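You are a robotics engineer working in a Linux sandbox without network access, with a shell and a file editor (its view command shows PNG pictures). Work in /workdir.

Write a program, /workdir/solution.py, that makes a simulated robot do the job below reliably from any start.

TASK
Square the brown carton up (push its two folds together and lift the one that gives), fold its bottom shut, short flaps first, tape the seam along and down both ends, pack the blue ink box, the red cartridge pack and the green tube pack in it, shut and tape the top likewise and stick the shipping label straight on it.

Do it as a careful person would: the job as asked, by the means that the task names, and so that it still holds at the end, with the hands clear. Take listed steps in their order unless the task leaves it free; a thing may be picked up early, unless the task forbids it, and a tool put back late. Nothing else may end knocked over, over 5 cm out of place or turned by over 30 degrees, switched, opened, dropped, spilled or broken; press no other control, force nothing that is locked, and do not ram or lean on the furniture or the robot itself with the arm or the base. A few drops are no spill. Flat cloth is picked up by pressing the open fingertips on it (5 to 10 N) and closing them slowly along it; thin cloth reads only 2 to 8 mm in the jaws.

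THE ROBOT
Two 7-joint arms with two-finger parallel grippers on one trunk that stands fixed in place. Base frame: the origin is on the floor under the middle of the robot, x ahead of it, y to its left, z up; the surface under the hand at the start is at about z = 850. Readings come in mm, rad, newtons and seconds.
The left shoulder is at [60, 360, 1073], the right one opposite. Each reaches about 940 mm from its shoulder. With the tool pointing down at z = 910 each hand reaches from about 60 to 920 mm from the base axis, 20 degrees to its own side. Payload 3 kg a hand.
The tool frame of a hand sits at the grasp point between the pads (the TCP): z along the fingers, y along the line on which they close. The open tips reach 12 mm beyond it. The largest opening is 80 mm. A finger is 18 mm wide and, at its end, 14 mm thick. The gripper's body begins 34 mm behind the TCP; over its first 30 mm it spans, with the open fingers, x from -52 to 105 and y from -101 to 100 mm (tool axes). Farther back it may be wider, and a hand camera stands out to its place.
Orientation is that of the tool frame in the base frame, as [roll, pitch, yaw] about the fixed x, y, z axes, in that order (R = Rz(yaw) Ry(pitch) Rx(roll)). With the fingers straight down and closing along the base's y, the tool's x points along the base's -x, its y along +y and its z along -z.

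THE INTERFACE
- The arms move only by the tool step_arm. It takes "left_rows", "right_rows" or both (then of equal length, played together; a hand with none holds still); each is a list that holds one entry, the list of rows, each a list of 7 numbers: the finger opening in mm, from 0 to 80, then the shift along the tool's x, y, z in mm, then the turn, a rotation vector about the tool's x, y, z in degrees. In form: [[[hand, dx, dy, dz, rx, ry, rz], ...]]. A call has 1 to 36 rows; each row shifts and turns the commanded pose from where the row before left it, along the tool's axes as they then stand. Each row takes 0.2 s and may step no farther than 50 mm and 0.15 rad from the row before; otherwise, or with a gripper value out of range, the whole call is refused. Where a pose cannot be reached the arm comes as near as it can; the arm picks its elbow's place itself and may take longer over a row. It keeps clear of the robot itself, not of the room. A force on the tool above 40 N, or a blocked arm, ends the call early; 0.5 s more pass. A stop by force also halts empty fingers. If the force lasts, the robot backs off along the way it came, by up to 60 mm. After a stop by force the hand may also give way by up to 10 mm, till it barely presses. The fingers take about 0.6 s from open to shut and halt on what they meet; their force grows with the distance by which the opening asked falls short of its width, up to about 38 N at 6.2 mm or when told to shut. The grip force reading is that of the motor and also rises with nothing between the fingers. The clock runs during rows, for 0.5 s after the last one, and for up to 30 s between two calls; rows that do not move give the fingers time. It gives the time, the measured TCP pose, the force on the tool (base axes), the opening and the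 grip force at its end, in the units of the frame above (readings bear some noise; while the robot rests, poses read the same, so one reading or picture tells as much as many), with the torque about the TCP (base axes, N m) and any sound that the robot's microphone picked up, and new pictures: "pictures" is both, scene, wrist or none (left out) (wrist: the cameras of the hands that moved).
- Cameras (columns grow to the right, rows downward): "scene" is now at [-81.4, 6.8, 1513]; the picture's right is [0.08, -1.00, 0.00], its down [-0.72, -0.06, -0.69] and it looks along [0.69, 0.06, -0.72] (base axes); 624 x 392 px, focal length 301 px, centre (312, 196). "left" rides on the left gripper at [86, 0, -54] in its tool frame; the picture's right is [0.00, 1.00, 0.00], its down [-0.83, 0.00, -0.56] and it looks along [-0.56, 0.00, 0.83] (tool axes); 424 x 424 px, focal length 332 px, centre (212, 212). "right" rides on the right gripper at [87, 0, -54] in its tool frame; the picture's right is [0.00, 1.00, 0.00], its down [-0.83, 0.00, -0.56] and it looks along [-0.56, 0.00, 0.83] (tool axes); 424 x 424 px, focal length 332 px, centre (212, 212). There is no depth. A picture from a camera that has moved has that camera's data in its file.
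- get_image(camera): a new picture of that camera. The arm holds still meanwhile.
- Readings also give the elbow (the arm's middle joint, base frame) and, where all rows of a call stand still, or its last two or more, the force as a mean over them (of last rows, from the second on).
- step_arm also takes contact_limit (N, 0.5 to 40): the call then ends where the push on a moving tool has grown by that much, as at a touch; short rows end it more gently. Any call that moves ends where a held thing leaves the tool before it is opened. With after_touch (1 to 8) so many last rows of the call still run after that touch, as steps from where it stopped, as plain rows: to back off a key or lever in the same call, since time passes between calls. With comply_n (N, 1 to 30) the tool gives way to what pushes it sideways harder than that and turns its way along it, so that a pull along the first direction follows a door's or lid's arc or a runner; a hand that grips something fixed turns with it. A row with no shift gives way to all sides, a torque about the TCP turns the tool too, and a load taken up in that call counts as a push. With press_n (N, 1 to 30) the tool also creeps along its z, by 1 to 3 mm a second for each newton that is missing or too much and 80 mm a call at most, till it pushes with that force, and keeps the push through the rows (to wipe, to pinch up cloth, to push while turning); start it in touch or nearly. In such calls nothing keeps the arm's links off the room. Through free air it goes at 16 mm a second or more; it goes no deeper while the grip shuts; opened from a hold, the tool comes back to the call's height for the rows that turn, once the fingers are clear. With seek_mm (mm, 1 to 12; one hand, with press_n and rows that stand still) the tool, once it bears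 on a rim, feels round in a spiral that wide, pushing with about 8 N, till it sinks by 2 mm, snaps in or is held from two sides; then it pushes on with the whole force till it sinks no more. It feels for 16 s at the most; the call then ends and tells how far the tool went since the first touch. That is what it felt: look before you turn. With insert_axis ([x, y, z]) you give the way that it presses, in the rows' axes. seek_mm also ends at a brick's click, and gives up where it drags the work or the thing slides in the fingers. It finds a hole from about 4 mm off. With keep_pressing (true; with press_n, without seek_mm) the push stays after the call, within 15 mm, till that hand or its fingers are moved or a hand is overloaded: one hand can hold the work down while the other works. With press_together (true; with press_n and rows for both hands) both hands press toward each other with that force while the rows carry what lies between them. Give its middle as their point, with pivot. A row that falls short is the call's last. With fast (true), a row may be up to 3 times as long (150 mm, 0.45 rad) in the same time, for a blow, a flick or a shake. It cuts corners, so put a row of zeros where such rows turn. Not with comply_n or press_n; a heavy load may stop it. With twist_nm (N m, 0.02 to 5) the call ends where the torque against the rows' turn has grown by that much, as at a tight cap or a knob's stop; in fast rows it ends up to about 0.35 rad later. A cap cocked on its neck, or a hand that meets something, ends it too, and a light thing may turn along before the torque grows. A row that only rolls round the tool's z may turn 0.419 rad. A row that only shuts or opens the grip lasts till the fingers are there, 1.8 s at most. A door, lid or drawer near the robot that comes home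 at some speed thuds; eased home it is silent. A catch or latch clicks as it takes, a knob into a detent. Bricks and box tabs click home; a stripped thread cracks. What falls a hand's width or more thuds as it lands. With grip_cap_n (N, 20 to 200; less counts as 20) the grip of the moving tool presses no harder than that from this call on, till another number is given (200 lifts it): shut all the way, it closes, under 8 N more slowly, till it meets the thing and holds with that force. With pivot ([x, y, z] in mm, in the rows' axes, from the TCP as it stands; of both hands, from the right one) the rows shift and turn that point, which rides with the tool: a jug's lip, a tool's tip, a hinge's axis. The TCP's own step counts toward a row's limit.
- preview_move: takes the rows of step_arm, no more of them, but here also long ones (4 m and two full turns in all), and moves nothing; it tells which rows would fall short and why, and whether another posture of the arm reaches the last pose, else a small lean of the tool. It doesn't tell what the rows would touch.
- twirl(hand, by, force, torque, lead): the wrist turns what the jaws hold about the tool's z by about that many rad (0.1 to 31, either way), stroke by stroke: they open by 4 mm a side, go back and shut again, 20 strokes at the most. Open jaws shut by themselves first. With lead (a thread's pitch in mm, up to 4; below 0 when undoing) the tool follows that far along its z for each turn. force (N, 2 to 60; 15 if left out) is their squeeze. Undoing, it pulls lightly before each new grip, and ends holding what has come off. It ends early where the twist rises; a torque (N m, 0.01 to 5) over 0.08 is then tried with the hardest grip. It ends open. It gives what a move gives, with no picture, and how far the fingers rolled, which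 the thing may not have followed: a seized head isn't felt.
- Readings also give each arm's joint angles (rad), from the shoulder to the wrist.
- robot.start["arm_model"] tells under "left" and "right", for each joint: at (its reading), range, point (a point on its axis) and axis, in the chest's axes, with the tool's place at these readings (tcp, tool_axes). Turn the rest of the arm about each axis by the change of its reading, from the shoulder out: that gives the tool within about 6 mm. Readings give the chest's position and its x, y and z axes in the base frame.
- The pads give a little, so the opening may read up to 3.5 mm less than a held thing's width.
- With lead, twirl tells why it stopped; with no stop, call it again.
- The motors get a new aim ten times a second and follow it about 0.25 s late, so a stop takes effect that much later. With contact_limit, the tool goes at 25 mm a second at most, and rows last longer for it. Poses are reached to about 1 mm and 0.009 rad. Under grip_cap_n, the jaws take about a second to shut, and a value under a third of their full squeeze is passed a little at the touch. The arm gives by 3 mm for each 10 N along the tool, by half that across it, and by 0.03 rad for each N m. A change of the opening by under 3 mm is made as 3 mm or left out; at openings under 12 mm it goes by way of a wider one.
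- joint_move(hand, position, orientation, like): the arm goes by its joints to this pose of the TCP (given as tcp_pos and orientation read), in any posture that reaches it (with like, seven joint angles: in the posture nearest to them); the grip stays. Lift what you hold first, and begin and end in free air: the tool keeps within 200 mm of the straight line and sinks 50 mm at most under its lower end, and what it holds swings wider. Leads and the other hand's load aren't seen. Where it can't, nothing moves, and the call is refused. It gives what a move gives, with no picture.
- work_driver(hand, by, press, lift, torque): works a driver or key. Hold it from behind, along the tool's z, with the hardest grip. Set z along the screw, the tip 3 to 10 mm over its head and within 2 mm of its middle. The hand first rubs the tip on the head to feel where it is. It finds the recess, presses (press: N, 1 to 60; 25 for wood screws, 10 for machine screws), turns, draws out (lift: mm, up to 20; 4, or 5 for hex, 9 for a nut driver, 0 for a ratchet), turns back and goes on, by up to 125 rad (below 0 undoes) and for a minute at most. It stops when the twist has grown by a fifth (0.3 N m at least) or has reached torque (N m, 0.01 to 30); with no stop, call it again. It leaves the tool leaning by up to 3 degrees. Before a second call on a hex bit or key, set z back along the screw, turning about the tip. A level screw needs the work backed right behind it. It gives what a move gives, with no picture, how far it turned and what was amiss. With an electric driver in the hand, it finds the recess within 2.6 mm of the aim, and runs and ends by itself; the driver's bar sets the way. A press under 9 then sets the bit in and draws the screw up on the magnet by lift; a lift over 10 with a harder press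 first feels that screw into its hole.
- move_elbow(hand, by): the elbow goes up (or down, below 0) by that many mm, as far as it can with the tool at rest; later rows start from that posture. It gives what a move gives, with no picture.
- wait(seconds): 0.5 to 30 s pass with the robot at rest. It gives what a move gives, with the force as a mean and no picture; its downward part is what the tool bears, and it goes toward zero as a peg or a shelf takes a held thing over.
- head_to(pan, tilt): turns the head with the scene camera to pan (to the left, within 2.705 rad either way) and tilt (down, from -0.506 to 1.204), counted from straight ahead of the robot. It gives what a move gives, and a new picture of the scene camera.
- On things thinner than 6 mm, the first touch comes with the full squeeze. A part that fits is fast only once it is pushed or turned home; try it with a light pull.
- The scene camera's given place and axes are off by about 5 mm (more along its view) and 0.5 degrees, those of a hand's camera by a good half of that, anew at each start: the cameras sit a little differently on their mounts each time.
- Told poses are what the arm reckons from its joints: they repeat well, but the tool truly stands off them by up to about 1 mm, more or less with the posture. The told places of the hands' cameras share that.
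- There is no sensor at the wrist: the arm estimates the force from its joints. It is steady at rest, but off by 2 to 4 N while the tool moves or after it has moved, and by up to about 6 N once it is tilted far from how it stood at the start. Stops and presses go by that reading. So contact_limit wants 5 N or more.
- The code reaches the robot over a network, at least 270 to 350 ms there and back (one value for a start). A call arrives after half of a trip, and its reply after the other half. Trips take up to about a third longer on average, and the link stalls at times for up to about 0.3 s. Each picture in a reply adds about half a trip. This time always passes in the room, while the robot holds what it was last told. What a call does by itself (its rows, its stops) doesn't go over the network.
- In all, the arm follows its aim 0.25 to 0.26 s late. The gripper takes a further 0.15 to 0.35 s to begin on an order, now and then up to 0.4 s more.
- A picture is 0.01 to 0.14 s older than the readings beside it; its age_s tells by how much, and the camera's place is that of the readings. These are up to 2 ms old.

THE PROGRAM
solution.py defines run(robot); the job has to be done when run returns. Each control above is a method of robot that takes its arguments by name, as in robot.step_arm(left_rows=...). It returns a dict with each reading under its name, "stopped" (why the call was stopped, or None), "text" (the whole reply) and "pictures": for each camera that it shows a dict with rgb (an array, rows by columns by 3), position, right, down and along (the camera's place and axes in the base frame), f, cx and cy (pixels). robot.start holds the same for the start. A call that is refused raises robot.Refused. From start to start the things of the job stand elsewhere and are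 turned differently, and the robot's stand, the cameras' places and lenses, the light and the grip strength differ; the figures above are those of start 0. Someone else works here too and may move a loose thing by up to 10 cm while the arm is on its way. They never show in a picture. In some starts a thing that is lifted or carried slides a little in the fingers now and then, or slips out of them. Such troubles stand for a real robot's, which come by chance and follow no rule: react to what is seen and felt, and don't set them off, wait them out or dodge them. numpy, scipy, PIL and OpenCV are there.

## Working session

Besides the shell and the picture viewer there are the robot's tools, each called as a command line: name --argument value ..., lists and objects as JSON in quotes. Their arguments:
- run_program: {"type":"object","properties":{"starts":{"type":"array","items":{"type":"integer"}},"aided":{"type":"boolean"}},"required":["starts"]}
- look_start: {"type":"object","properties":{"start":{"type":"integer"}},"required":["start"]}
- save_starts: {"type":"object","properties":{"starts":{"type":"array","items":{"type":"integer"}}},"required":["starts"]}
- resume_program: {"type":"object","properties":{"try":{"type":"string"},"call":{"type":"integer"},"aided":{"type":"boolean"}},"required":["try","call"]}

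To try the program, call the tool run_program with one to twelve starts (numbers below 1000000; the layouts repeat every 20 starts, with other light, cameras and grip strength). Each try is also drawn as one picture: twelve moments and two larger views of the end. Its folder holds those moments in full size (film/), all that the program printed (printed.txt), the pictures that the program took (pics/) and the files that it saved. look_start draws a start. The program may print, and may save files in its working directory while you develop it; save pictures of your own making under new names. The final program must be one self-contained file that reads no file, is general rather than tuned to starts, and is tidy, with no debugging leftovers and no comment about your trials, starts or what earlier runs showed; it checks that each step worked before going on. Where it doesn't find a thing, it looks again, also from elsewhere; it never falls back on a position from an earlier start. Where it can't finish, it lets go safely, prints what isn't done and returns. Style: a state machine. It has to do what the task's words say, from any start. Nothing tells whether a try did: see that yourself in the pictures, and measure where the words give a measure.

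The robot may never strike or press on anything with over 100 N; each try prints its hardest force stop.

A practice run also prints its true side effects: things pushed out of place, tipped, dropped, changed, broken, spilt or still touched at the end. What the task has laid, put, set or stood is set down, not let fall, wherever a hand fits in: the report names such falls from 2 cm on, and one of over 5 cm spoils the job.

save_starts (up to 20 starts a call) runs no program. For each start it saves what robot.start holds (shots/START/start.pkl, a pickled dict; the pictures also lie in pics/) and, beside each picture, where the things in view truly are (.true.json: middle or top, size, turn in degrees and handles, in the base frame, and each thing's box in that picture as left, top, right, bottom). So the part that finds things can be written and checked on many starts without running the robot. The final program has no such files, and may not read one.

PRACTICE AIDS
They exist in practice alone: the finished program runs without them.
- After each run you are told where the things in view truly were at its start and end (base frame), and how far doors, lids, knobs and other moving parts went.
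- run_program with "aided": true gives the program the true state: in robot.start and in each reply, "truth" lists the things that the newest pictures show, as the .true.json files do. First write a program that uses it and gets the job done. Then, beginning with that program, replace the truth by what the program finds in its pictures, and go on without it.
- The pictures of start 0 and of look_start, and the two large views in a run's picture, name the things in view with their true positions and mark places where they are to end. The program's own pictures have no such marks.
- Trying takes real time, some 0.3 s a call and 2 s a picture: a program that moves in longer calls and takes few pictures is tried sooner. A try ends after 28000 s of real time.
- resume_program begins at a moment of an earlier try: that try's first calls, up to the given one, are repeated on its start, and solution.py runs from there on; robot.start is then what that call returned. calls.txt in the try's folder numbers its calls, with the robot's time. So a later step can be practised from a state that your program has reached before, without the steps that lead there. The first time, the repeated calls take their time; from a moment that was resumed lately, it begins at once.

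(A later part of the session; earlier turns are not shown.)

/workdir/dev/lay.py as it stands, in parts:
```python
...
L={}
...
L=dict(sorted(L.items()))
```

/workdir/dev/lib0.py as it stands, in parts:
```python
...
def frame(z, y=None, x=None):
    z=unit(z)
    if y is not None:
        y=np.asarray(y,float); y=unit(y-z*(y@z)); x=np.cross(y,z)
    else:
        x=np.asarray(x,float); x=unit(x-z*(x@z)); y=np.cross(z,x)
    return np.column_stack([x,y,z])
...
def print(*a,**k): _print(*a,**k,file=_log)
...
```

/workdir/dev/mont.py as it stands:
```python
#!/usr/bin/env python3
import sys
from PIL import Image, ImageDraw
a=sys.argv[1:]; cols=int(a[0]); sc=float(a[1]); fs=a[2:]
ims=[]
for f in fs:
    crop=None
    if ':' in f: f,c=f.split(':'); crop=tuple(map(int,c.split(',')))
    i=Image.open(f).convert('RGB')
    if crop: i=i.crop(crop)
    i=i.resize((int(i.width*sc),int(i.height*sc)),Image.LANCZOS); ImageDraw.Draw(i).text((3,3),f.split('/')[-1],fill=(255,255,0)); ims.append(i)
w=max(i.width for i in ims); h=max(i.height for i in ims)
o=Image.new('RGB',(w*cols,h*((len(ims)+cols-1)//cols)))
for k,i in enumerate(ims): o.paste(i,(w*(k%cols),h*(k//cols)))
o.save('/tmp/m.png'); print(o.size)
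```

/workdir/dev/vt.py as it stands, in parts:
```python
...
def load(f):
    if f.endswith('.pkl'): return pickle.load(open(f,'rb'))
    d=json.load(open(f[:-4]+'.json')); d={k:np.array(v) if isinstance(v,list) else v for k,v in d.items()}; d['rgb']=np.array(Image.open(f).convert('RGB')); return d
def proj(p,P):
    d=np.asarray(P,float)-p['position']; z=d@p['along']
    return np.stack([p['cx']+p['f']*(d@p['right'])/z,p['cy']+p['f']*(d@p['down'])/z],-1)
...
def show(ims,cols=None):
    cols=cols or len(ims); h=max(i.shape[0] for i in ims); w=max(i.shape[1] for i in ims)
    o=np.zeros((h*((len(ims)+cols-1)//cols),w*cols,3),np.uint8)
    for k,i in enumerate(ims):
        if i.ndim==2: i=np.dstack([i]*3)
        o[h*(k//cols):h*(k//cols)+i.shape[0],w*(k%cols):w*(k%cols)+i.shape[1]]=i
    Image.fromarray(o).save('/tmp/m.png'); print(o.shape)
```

View /tmp/m.png

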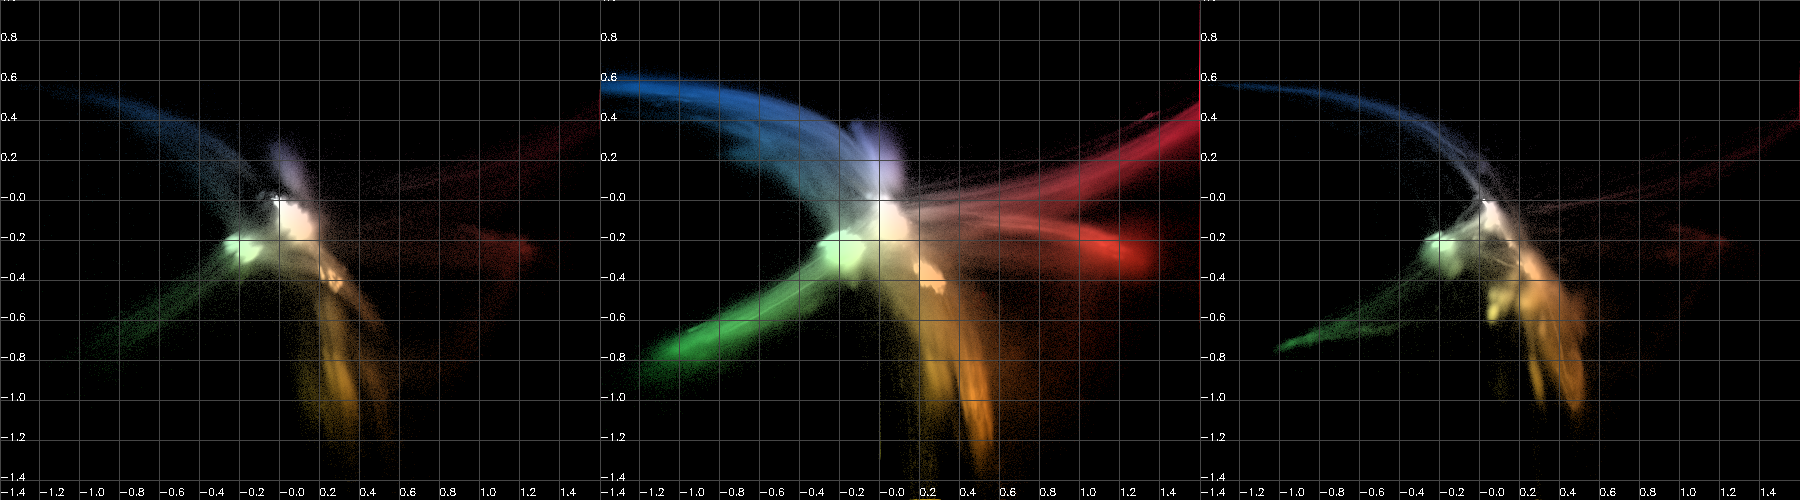

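```bash
cd /workdir/dev
cat > p_geo.py <<'E'
"""Erect, tape, pack, seal and label a carton with two arms.

Lengths are in mm and angles in degrees.  Poses are 4 x 4 matrices in the base frame.
"""
import itertools

import cv2
import numpy as np
from scipy.spatial.transform import Rotation

LEFT, RIGHT = HANDS = ("left", "right")
SIDE = {LEFT: 1, RIGHT: -1}
TABLE = 850.0


class Trouble(Exception):
    """A step did not go as it should."""


# --------------------------------------------------------------------------- geometry

inv = np.linalg.inv


def at(x=0.0, y=0.0, z=0.0):
    pose = np.eye(4)
    pose[:3, 3] = x, y, z
    return pose


def about(axis, angle):
    i, j = (axis + 1) % 3, (axis + 2) % 3
    pose = np.eye(4)
    pose[i, i] = pose[j, j] = cos(angle)
    pose[j, i], pose[i, j] = sin(angle), -sin(angle)
    return pose


def rx(angle):
    return about(0, angle)


def ry(angle):
    return about(1, angle)


def rz(angle):
    return about(2, angle)


def sin(angle):
    return np.sin(np.radians(angle))


def cos(angle):
    return np.cos(np.radians(angle))


def wrap(angle, period=360.0):
    return (angle + period / 2) % period - period / 2


def bearing(vector):
    return float(np.degrees(np.arctan2(vector[1], vector[0])))


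def on_table(x, y, yaw):
    return at(x, y, TABLE) @ rz(yaw)


def spot(pose):
    """The x, y and yaw of a pose."""
    return np.array([pose[0, 3], pose[1, 3], bearing(pose[:, 0])])


def placed(pose, points):
    return np.asarray(points, float) @ pose[:3, :3].T + pose[:3, 3]


def turn_between(a, b):
    """The rotation vector, in a's axes and in degrees, that turns a into b."""
    return np.degrees(Rotation.from_matrix(a[:3, :3].T @ b[:3, :3]).as_rotvec())


def apart(a, b):
    """The distance and the angle between two poses."""
    return np.linalg.norm(a[:3, 3] - b[:3, 3]), np.linalg.norm(turn_between(a, b))


def close(a, b, distance, angle):
    d, t = apart(a, b)
    return d <= distance and t <= angle


def blend(a, b, share):
    pose = at(*(a[:3, 3] + share * (b[:3, 3] - a[:3, 3])))
    pose[:3, :3] = a[:3, :3] @ Rotation.from_rotvec(np.radians(share * turn_between(a, b))).as_matrix()
    return pose


def steps(start, end, count):
    """Evenly spaced values after start, up to and with end."""
    return list(np.linspace(start, end, count + 1)[1:])


def lean(heading, tilt):
    """Fingers tilted from straight down toward a heading, the camera behind them."""
    return rz(heading) @ ry(180 - tilt)


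def block(xs, ys, zs):
    return np.array(list(itertools.product(xs, ys, zs)), float)


def drum(x, y, radius, zs):
    return np.array([(x + radius * cos(a), y + radius * sin(a), z) for a in range(0, 360, 15) for z in zs])


E
cat > p_vis.py <<'E'
# --------------------------------------------------------------------------- vision

TABLE_HUE = np.array([-0.18, -0.24])    # log(red / green), log(blue / green)


class View:
    """A picture, sorted into colours, in which the outlines of known shapes are fitted.

    A shape is a list of layers, each a colour and the convex parts that show in it.
    """

    def __init__(self, picture, cast=(0.0, 0.0)):
        self.eye = np.array(picture["position"], float)
        self.axes = np.array([picture["right"], picture["down"], picture["along"]], float)
        self.focal = picture["f"]
        self.middle = np.array([picture["cx"], picture["cy"]]) - 0.5
        rgb = cv2.GaussianBlur(np.asarray(picture["rgb"], np.float32), (0, 0), 0.7)
        logs = np.log(rgb + 6)
        self.hue = logs[..., [0, 2]] - logs[..., [1]] - np.float32(cast)
        self.light = rgb.max(axis=2)
        r, b = self.hue[..., 0], self.hue[..., 1]
        lit = self.light > 16
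        self.masks = {
            "table": lit & (r < -0.05) & (r > -0.42) & (b < -0.03) & (b > -0.5),
            "card": lit & (r > 0.02) & (r < 0.72) & (b < -0.24) & (r - b > 0.42),
            "gun": lit & (r > 0.5) & (b < -0.03) & (r + b > 0.3),
            "red": lit & (r > 0.45) & (b > 0.0),
            "green": lit & (r < -0.48) & (b < -0.3),
            "blue": lit & (r < -0.2) & (b > 0.12) & (b - r > 0.5),
        }
        self.coloured = np.any(list(self.masks.values()), axis=0)
        self.masks["tape"] = self.masks["card"] & (r - b > 0.95)
        ground = self.light[self.masks["table"]]
        self.masks["white"] = ~self.coloured & (self.light > (np.percentile(ground, 70) if ground.size > 500 else 120))
        self.weights = {}

    def cast(self):
        """How far this camera's colours are off, judged by the table top."""
        ground = self.hue[self.masks["table"] & (self.light > 60)]
        return np.median(ground, axis=0) - TABLE_HUE if len(ground) > 2000 else np.zeros(2)

    def pixels(self, points):
        seen = (np.asarray(points, float) - self.eye) @ self.axes.T
        return self.middle + self.focal * seen[..., :2] / np.maximum(seen[..., 2:], 5.0)

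    def point(self, pixel, z):
        ray = np.append((np.asarray(pixel) - self.middle) / self.focal, 1.0) @ self.axes
        return self.eye + ray * (z - self.eye[2]) / min(ray[2], -1e-3)

    def outline(self, parts, pose):
        canvas = np.zeros(self.light.shape, np.uint8)
        for part in parts:
            corners = np.round(self.pixels(placed(pose, part)) * 16).astype(np.int32)
            cv2.fillConvexPoly(canvas, cv2.convexHull(corners), 1, shift=4)
        return canvas

    def weight(self, colour):
        """1 where the colour shows, -1 where another does, about 0 where nothing can be told."""
        if colour not in self.weights:
            other = np.where(self.coloured | (colour == "white"), -1.0, -0.1)
            self.weights[colour] = np.where(self.masks[colour], 1.0, other).astype(np.float32)
        return self.weights[colour]

    def score(self, shape, pose):
        total = 0.0
        for colour, parts in shape:
            inside = self.outline(parts, pose)
            total += cv2.mean(self.weight(colour), inside)[0] * cv2.countNonZero(inside)
        return total

    def share(self, colour, parts, pose):
        """The share of the parts' outline that has the colour."""
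        inside = self.outline(parts, pose) > 0
        return float(self.masks[colour][inside].mean()) if inside.sum() > 5 else 0.0

    def match(self, shape, pose):
        """From -1 to 1: how well the shape shows at the pose."""
        area = sum(cv2.countNonZero(self.outline(parts, pose)) for _, parts in shape)
        return self.score(shape, pose) / max(area, 50)

    def find(self, shape, yaws):
        """The best pose of the shape anywhere on the table, or None."""
        colour, parts = shape[0]
        middle = np.mean([part.mean(axis=0) for part in parts], axis=0)
        blobs = cv2.morphologyEx(self.masks[colour].astype(np.uint8), cv2.MORPH_CLOSE, np.ones((5, 5)))
        _, _, stats, centres = cv2.connectedComponentsWithStats(blobs)
        found = []
        for blob in 1 + np.argsort(-stats[1:, cv2.CC_STAT_AREA])[:2]:
            if stats[blob, cv2.CC_STAT_AREA] >= max(20, 0.2 * stats[1:, cv2.CC_STAT_AREA].max()):
                x, y, _ = self.point(centres[blob], TABLE + middle[2])
                found += [fit([self], shape, on_table(x, y, yaw) @ at(-middle[0], -middle[1]), 16, 2) for yaw in yaws]
        if not found:
            return None
        pose = fit([self], shape, max(found, key=lambda p: self.score(shape, p)), 2)
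        return pose if self.match(shape, pose) > 0.3 else None


def fit(views, shape, pose, first=8.0, last=0.25, axis=2):
    """Shift the pose across one of its axes and turn it about that axis till the shape fits best."""
    def value(p):
        return sum(view.score(shape, p) for view in views)

    size = max(np.linalg.norm(np.delete(part, axis, 1), axis=1).max() for _, parts in shape for part in parts)
    u, v = np.delete(np.eye(3), axis, 0)
    moves = sorted((m for m in itertools.product((-1, 0, 1), repeat=3) if any(m)), key=np.count_nonzero)
    best, step = value(pose), first
    while step >= last:
        for move in moves:
            trial = pose @ at(*(step * (move[0] * u + move[1] * v))) @ about(axis, move[2] * step * 75 / size)
            worth = value(trial)
            if worth > best:
                best, pose = worth, trial
                moves.insert(0, moves.pop(moves.index(move)))
                break
        else:
            step /= 2
    return pose


E
cat > tv.py <<'E'
import time,pickle,glob,os
from lay import L,things
for f in('p_geo','p_vis','p_things'):
    if os.path.exists(f'/workdir/dev/{f}.py'): exec(open(f'/workdir/dev/{f}.py').read())
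from vt import load,show
np.set_printoptions(precision=1,suppress=True,linewidth=170)
def draw(p,shape,pose,sc=1,col=(255,255,0)):
    v=View(p); im=cv2.resize((255*(p['rgb']/255.)**.7).astype(np.uint8),None,fx=sc,fy=sc,interpolation=cv2.INTER_CUBIC)
    for _,parts in shape:
        for part in parts: cv2.polylines(im,[cv2.convexHull(np.round(((v.pixels(placed(pose,part))+.5)*sc-.5)*16).astype(np.int32))],True,col,1,cv2.LINE_AA,4)
    return im
def classes(v):
    o=np.zeros(v.light.shape+(3,),np.uint8)
    for k,c in dict(table=(0,90,60),card=(180,130,80),tape=(255,160,0),gun=(255,60,0),red=(200,0,120),green=(0,255,0),blue=(0,80,255),white=(255,255,255)).items(): o[v.masks[k]]=c
    return o
def err(pose,true,period=360):
    e=spot(inv(on_table(*true))@pose); e[2]=wrap(e[2],period); return e
def stat(n,E):
    E=np.array(E); print(f'{n:14s} n={len(E)} mean',E.mean(0),'sd',E.std(0),'max',np.abs(E[:,:3]).max(0),'min',np.round(E[:,3:].min(0),2))
E
python3 - <<'E'
from tv import *
def pk(c,l,w,h): return [(c,[block((-l/2,l/2),(-w/2,w/2),(0,h))])]
S=dict(blue=pk('blue',128,44,44),red=pk('red',95,55,34),green=pk('green',105,52,26),flat=[('card',[block((-128,128),(-185,185),(8,))])],gun=[('gun',[block((-60,67),(-11,11),(13,45)),drum(132,26,38,(55,))])])
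for n,s in S.items():
    E=[];W=[]; t=time.time()
    for k,l in L.items():
        v=View(load(l['dir']+'/scene.pkl')); v=View(load(l['dir']+'/scene.pkl'),v.cast()); p=v.find(s,range(0,360 if n=='gun' else 180,45))
        if p is None: print(n,k,'none'); continue
        E.append([*err(p,l[n],180),100*v.match(s,p)])
        fs=[l['dir']+f'/{x}.pkl' for x in(['flatl','flatr'] if n=='flat' else [n])]
        if os.path.exists(fs[0]) and k:
            vs=[View(load(f)) for f in fs]; q=fit(vs,s,p); W.append([*err(q,l[n],180),100*vs[0].match(s,q)])
    stat(n+' scene',E); stat(n+' wrist',W); print('   ',(time.time()-t)/20)
l=L[1]; ims=[]
for f in('gun','parkr','label'):
    p=load(l['dir']+f'/{f}.pkl'); ims+=[draw(p,S['gun'],on_table(*l['gun'])),classes(View(p))]
show(ims[::2]+ims[1::2],3)
E
```

```text
blue scene     n=20 mean [-0.5  5.3  0.1 60.9] sd [6.6 6.  2.1 8. ] max [18.8 16.3  4.8] min [45.3]
blue wrist     n=14 mean [-0.7  0.3 -0.1 42.9] sd [ 2.8  3.   0.3 12.3] max [5.8 5.5 0.5] min [23.1]
    0.14083205461502074
red scene      n=20 mean [ 0.9 -1.1  0.6 47.6] sd [8.9 9.3 6.8 8.3] max [20.7 17.7 14. ] min [30.6]
red wrist      n=14 mean [-0.3 -0.1 -0.1 48.5] sd [ 2.7  2.9  0.6 19. ] max [4.7 5.7 1.7] min [9.5]
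    0.1372946619987488
green 0 none
green 2 none
green 3 none
green 4 none
green 5 none
green 6 none
green 7 none
green 8 none
green 9 none
green 10 none
green 12 none
green 13 none
green 14 none
green 15 none
green scene    n=6 mean [ 3.1  2.3  1.3 36.5] sd [ 5.7 10.5  3.7  2.9] max [ 9.8 18.7  5.2] min [33.2]
green wrist    n=4 mean [ 1.5 -2.1 -0.6 10.1] sd [ 3.   1.4  0.8 24.2] max [5.6 3.9 1.7] min [-30.3]
    0.12226006984710694
flat scene     n=20 mean [-1.1  1.8  0.6 97.9] sd [5.3 5.5 0.5 0.9] max [11.6 11.4  1.3] min [96.1]
flat wrist     n=14 mean [-1.5  1.7 -0.8 91.7] sd [3.  1.9 0.9 1.8] max [8.4 4.5 2. ] min [88.4]
    0.25231132507324217
gun scene      n=20 mean [ 2.2  2.4  0.9 63.3] sd [6.4 6.7 0.8 3.6] max [17.2 15.6  2.6] min [56.4]
gun wrist      n=14 mean [-2.6 -0.5  0.5 84.8] sd [3.3 2.  0.5 3.7] max [8.8 4.  1.4] min [78.3]
    0.44164626598358153
(848, 1272, 3)
```

View /tmp/m.png

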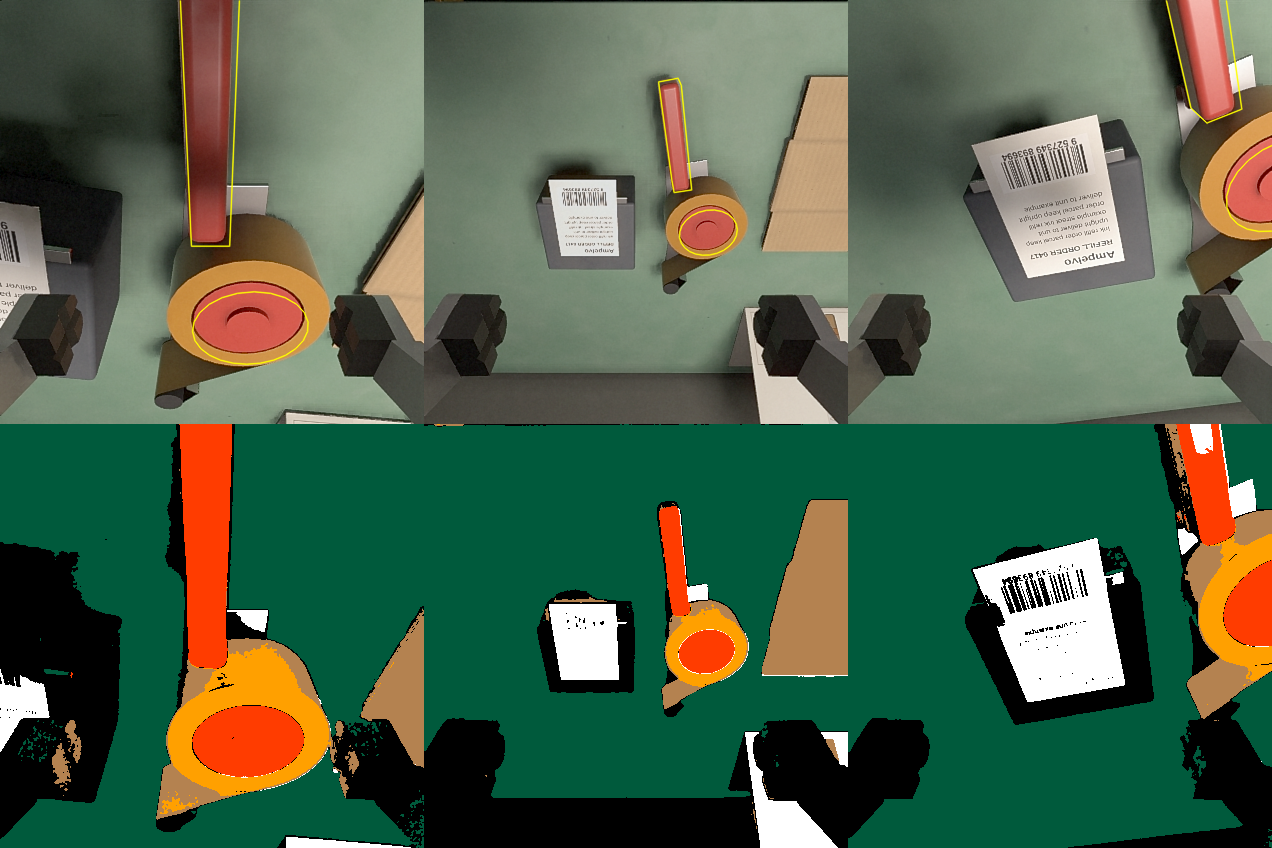

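```bash
cd /workdir && ls dev && cat dev/p_geo.py
```

```text
e1.py
e10.py
e11.py
e12.py
e13.py
e14.py
e15.py
e16.py
e17.py
e18.py
e18_label.py
e19.py
e2.py
e3.py
e4.py
e5.py
e6.py
e7.py
e8.py
e9.py
feas.py
kin.py
lab.py
lay.py
lg.sh
lib0.py
mk.sh
mm.sh
mont.py
p_geo.py
p_vis.py
packchk.py
s1.py
s2.py
s3.py
s4.py
s5.py
tv.py
vt.py
"""Erect, tape, pack, seal and label a carton with two arms.

Lengths are in mm and angles in degrees.  Poses are 4 x 4 matrices in the base frame.
"""
import itertools

import cv2
import numpy as np
from scipy.spatial.transform import Rotation

LEFT, RIGHT = HANDS = ("left", "right")
SIDE = {LEFT: 1, RIGHT: -1}
TABLE = 850.0


class Trouble(Exception):
    """A step did not go as it should."""


# --------------------------------------------------------------------------- geometry

inv = np.linalg.inv


def at(x=0.0, y=0.0, z=0.0):
    pose = np.eye(4)
    pose[:3, 3] = x, y, z
    return pose


def about(axis, angle):
    i, j = (axis + 1) % 3, (axis + 2) % 3
    pose = np.eye(4)
    pose[i, i] = pose[j, j] = cos(angle)
    pose[j, i], pose[i, j] = sin(angle), -sin(angle)
    return pose


def rx(angle):
    return about(0, angle)


def ry(angle):
    return about(1, angle)


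def rz(angle):
    return about(2, angle)


def sin(angle):
    return np.sin(np.radians(angle))


def cos(angle):
    return np.cos(np.radians(angle))


def wrap(angle, period=360.0):
    return (angle + period / 2) % period - period / 2


def bearing(vector):
    return float(np.degrees(np.arctan2(vector[1], vector[0])))


def on_table(x, y, yaw):
    return at(x, y, TABLE) @ rz(yaw)


def spot(pose):
    """The x, y and yaw of a pose."""
    return np.array([pose[0, 3], pose[1, 3], bearing(pose[:, 0])])


def placed(pose, points):
    return np.asarray(points, float) @ pose[:3, :3].T + pose[:3, 3]


def turn_between(a, b):
    """The rotation vector, in a's axes and in degrees, that turns a into b."""
    return np.degrees(Rotation.from_matrix(a[:3, :3].T @ b[:3, :3]).as_rotvec())


def apart(a, b):
    """The distance and the angle between two poses."""
    return np.linalg.norm(a[:3, 3] - b[:3, 3]), np.linalg.norm(turn_between(a, b))


def close(a, b, distance, angle):
    d, t = apart(a, b)
    return d <= distance and t <= angle


def blend(a, b, share):
    pose = at(*(a[:3, 3] + share * (b[:3, 3] - a[:3, 3])))
    pose[:3, :3] = a[:3, :3] @ Rotation.from_rotvec(np.radians(share * turn_between(a, b))).as_matrix()
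    return pose


def steps(start, end, count):
    """Evenly spaced values after start, up to and with end."""
    return list(np.linspace(start, end, count + 1)[1:])


def lean(heading, tilt):
    """Fingers tilted from straight down toward a heading, the camera behind them."""
    return rz(heading) @ ry(180 - tilt)


def block(xs, ys, zs):
    return np.array(list(itertools.product(xs, ys, zs)), float)


def drum(x, y, radius, zs):
    return np.array([(x + radius * cos(a), y + radius * sin(a), z) for a in range(0, 360, 15) for z in zs])
```

```bash
cd /workdir && cat dev/p_vis.py; cat dev/p_things.py 2>/dev/null; cat dev/tv.py; cat dev/vt.py; cat dev/mk.sh dev/lg.sh dev/mm.sh
```

```text
# --------------------------------------------------------------------------- vision

TABLE_HUE = np.array([-0.18, -0.24])    # log(red / green), log(blue / green)


class View:
    """A picture, sorted into colours, in which the outlines of known shapes are fitted.

    A shape is a list of layers, each a colour and the convex parts that show in it.
    """

    def __init__(self, picture, cast=(0.0, 0.0)):
        self.eye = np.array(picture["position"], float)
        self.axes = np.array([picture["right"], picture["down"], picture["along"]], float)
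        self.focal = picture["f"]
        self.middle = np.array([picture["cx"], picture["cy"]]) - 0.5
        rgb = cv2.GaussianBlur(np.asarray(picture["rgb"], np.float32), (0, 0), 0.7)
        logs = np.log(rgb + 6)
        self.hue = logs[..., [0, 2]] - logs[..., [1]] - np.float32(cast)
        self.light = rgb.max(axis=2)
        r, b = self.hue[..., 0], self.hue[..., 1]
        lit = self.light > 16
        self.masks = {
            "table": lit & (r < -0.05) & (r > -0.42) & (b < -0.03) & (b > -0.5),
            "card": lit & (r > 0.02) & (r < 0.72) & (b < -0.24) & (r - b > 0.42),
            "gun": lit & (r > 0.5) & (b < -0.03) & (r + b > 0.3),
            "red": lit & (r > 0.45) & (b > 0.0),
            "green": lit & (r < -0.48) & (b < -0.3),
            "blue": lit & (r < -0.2) & (b > 0.12) & (b - r > 0.5),
        }
        self.coloured = np.any(list(self.masks.values()), axis=0)
        self.masks["tape"] = self.masks["card"] & (r - b > 0.95)
        ground = self.light[self.masks["table"]]
        self.masks["white"] = ~self.coloured & (self.light > (np.percentile(ground, 70) if ground.size > 500 else 120))
        self.weights = {}

    def cast(self):
        """How far this camera's colours are off, judged by the table top."""
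        ground = self.hue[self.masks["table"] & (self.light > 60)]
        return np.median(ground, axis=0) - TABLE_HUE if len(ground) > 2000 else np.zeros(2)

    def pixels(self, points):
        seen = (np.asarray(points, float) - self.eye) @ self.axes.T
        return self.middle + self.focal * seen[..., :2] / np.maximum(seen[..., 2:], 5.0)

    def point(self, pixel, z):
        ray = np.append((np.asarray(pixel) - self.middle) / self.focal, 1.0) @ self.axes
        return self.eye + ray * (z - self.eye[2]) / min(ray[2], -1e-3)

    def outline(self, parts, pose):
        canvas = np.zeros(self.light.shape, np.uint8)
        for part in parts:
            corners = np.round(self.pixels(placed(pose, part)) * 16).astype(np.int32)
            cv2.fillConvexPoly(canvas, cv2.convexHull(corners), 1, shift=4)
        return canvas

    def weight(self, colour):
        """1 where the colour shows, -1 where another does, about 0 where nothing can be told."""
        if colour not in self.weights:
            other = np.where(self.coloured | (colour == "white"), -1.0, -0.1)
            self.weights[colour] = np.where(self.masks[colour], 1.0, other).astype(np.float32)
        return self.weights[colour]

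    def score(self, shape, pose):
        total = 0.0
        for colour, parts in shape:
            inside = self.outline(parts, pose)
            total += cv2.mean(self.weight(colour), inside)[0] * cv2.countNonZero(inside)
        return total

    def share(self, colour, parts, pose):
        """The share of the parts' outline that has the colour."""
        inside = self.outline(parts, pose) > 0
        return float(self.masks[colour][inside].mean()) if inside.sum() > 5 else 0.0

    def match(self, shape, pose):
        """From -1 to 1: how well the shape shows at the pose."""
        area = sum(cv2.countNonZero(self.outline(parts, pose)) for _, parts in shape)
        return self.score(shape, pose) / max(area, 50)

    def find(self, shape, yaws):
        """The best pose of the shape anywhere on the table, or None."""
        colour, parts = shape[0]
        middle = np.mean([part.mean(axis=0) for part in parts], axis=0)
        blobs = cv2.morphologyEx(self.masks[colour].astype(np.uint8), cv2.MORPH_CLOSE, np.ones((5, 5)))
        _, _, stats, centres = cv2.connectedComponentsWithStats(blobs)
        found = []
        for blob in 1 + np.argsort(-stats[1:, cv2.CC_STAT_AREA])[:2]:
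            if stats[blob, cv2.CC_STAT_AREA] >= max(20, 0.2 * stats[1:, cv2.CC_STAT_AREA].max()):
                x, y, _ = self.point(centres[blob], TABLE + middle[2])
                found += [fit([self], shape, on_table(x, y, yaw) @ at(-middle[0], -middle[1]), 16, 2) for yaw in yaws]
        if not found:
            return None
        pose = fit([self], shape, max(found, key=lambda p: self.score(shape, p)), 2)
        return pose if self.match(shape, pose) > 0.3 else None


def fit(views, shape, pose, first=8.0, last=0.25, axis=2):
    """Shift the pose across one of its axes and turn it about that axis till the shape fits best."""
    def value(p):
        return sum(view.score(shape, p) for view in views)

    size = max(np.linalg.norm(np.delete(part, axis, 1), axis=1).max() for _, parts in shape for part in parts)
    u, v = np.delete(np.eye(3), axis, 0)
    moves = sorted((m for m in itertools.product((-1, 0, 1), repeat=3) if any(m)), key=np.count_nonzero)
    best, step = value(pose), first
    while step >= last:
        for move in moves:
            trial = pose @ at(*(step * (move[0] * u + move[1] * v))) @ about(axis, move[2] * step * 75 / size)
            worth = value(trial)
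            if worth > best:
                best, pose = worth, trial
                moves.insert(0, moves.pop(moves.index(move)))
                break
        else:
            step /= 2
    return pose


import time,pickle,glob,os
from lay import L,things
for f in('p_geo','p_vis','p_things'):
    if os.path.exists(f'/workdir/dev/{f}.py'): exec(open(f'/workdir/dev/{f}.py').read())
from vt import load,show
np.set_printoptions(precision=1,suppress=True,linewidth=170)
def draw(p,shape,pose,sc=1,col=(255,255,0)):
    v=View(p); im=cv2.resize((255*(p['rgb']/255.)**.7).astype(np.uint8),None,fx=sc,fy=sc,interpolation=cv2.INTER_CUBIC)
    for _,parts in shape:
        for part in parts: cv2.polylines(im,[cv2.convexHull(np.round(((v.pixels(placed(pose,part))+.5)*sc-.5)*16).astype(np.int32))],True,col,1,cv2.LINE_AA,4)
    return im
def classes(v):
    o=np.zeros(v.light.shape+(3,),np.uint8)
    for k,c in dict(table=(0,90,60),card=(180,130,80),tape=(255,160,0),gun=(255,60,0),red=(200,0,120),green=(0,255,0),blue=(0,80,255),white=(255,255,255)).items(): o[v.masks[k]]=c
    return o
def err(pose,true,period=360):
    e=spot(inv(on_table(*true))@pose); e[2]=wrap(e[2],period); return e
def stat(n,E):
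    E=np.array(E); print(f'{n:14s} n={len(E)} mean',E.mean(0),'sd',E.std(0),'max',np.abs(E[:,:3]).max(0),'min',np.round(E[:,3:].min(0),2))
import numpy as np, cv2, pickle, json
from PIL import Image
def load(f):
    if f.endswith('.pkl'): return pickle.load(open(f,'rb'))
    d=json.load(open(f[:-4]+'.json')); d={k:np.array(v) if isinstance(v,list) else v for k,v in d.items()}; d['rgb']=np.array(Image.open(f).convert('RGB')); return d
def proj(p,P):
    d=np.asarray(P,float)-p['position']; z=d@p['along']
    return np.stack([p['cx']+p['f']*(d@p['right'])/z,p['cy']+p['f']*(d@p['down'])/z],-1)
def ray(p,u,v): return p['along']+p['right']*(u-p['cx'])/p['f']+p['down']*(v-p['cy'])/p['f']
def rect(p,o,ex,ey,xr,yr,s=4,grid=10):
    xs=np.arange(xr[0],xr[1],1/s); ys=np.arange(yr[1],yr[0],-1/s)
    P=np.array(o,float)+xs[None,:,None]*np.array(ex)+ys[:,None,None]*np.array(ey)
    uv=(proj(p,P)-0.5).astype(np.float32)
    im=cv2.remap(p['rgb'],uv[...,0],uv[...,1],cv2.INTER_CUBIC)
    im=(255*(im/255.)**0.7).astype(np.uint8)
    ov=im.copy()
    for x in range(int(np.ceil(xr[0]/grid))*grid,xr[1],grid):
        cv2.line(ov,(int((x-xr[0])*s),0),(int((x-xr[0])*s),9999),(0,255,255) if x%(5*grid)==0 else (255,255,255),1)
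    for y in range(int(np.ceil(yr[0]/grid))*grid,yr[1],grid):
        cv2.line(ov,(0,int((yr[1]-y)*s)),(9999,int((yr[1]-y)*s)),(0,255,255) if y%(5*grid)==0 else (255,255,255),1)
    im=cv2.addWeighted(im,.75,ov,.25,0)
    for x in range(int(np.ceil(xr[0]/grid/2))*grid*2,xr[1],grid*2): cv2.putText(im,str(x),(int((x-xr[0])*s)+1,10),0,.33,(255,255,0))
    for y in range(int(np.ceil(yr[0]/grid/2))*grid*2,yr[1],grid*2): cv2.putText(im,str(y),(0,int((yr[1]-y)*s)-1),0,.33,(255,255,0))
    return im
def show(ims,cols=None):
    cols=cols or len(ims); h=max(i.shape[0] for i in ims); w=max(i.shape[1] for i in ims)
    o=np.zeros((h*((len(ims)+cols-1)//cols),w*cols,3),np.uint8)
    for k,i in enumerate(ims):
        if i.ndim==2: i=np.dstack([i]*3)
        o[h*(k//cols):h*(k//cols)+i.shape[0],w*(k%cols):w*(k%cols)+i.shape[1]]=i
    Image.fromarray(o).save('/tmp/m.png'); print(o.shape)
#!/bin/bash
cd /workdir; cat "$@" > solution.py; python3 -m py_compile solution.py
#!/bin/bash
cd /workdir/runs; cd $(ls -t | head -1); pwd
sed 's/ [a-z]*f=-\?0\b//g; s/ bw=[0-9]*//; s/None//' log.txt | sed 's/  */ /g; s/\[ /[/g'
#!/bin/bash
# mm.sh cols scale crop names...
cd /workdir/runs; cd $(ls -t | head -1); c=$1; s=$2; cr=$3; shift 3
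a=""; for n in "$@"; do for f in $(ls -v $n*.png); do if [ "$cr" = "-" ]; then a="$a $f"; else a="$a $f:$cr"; fi; done; done
../../dev/mont.py $c $s $a
```

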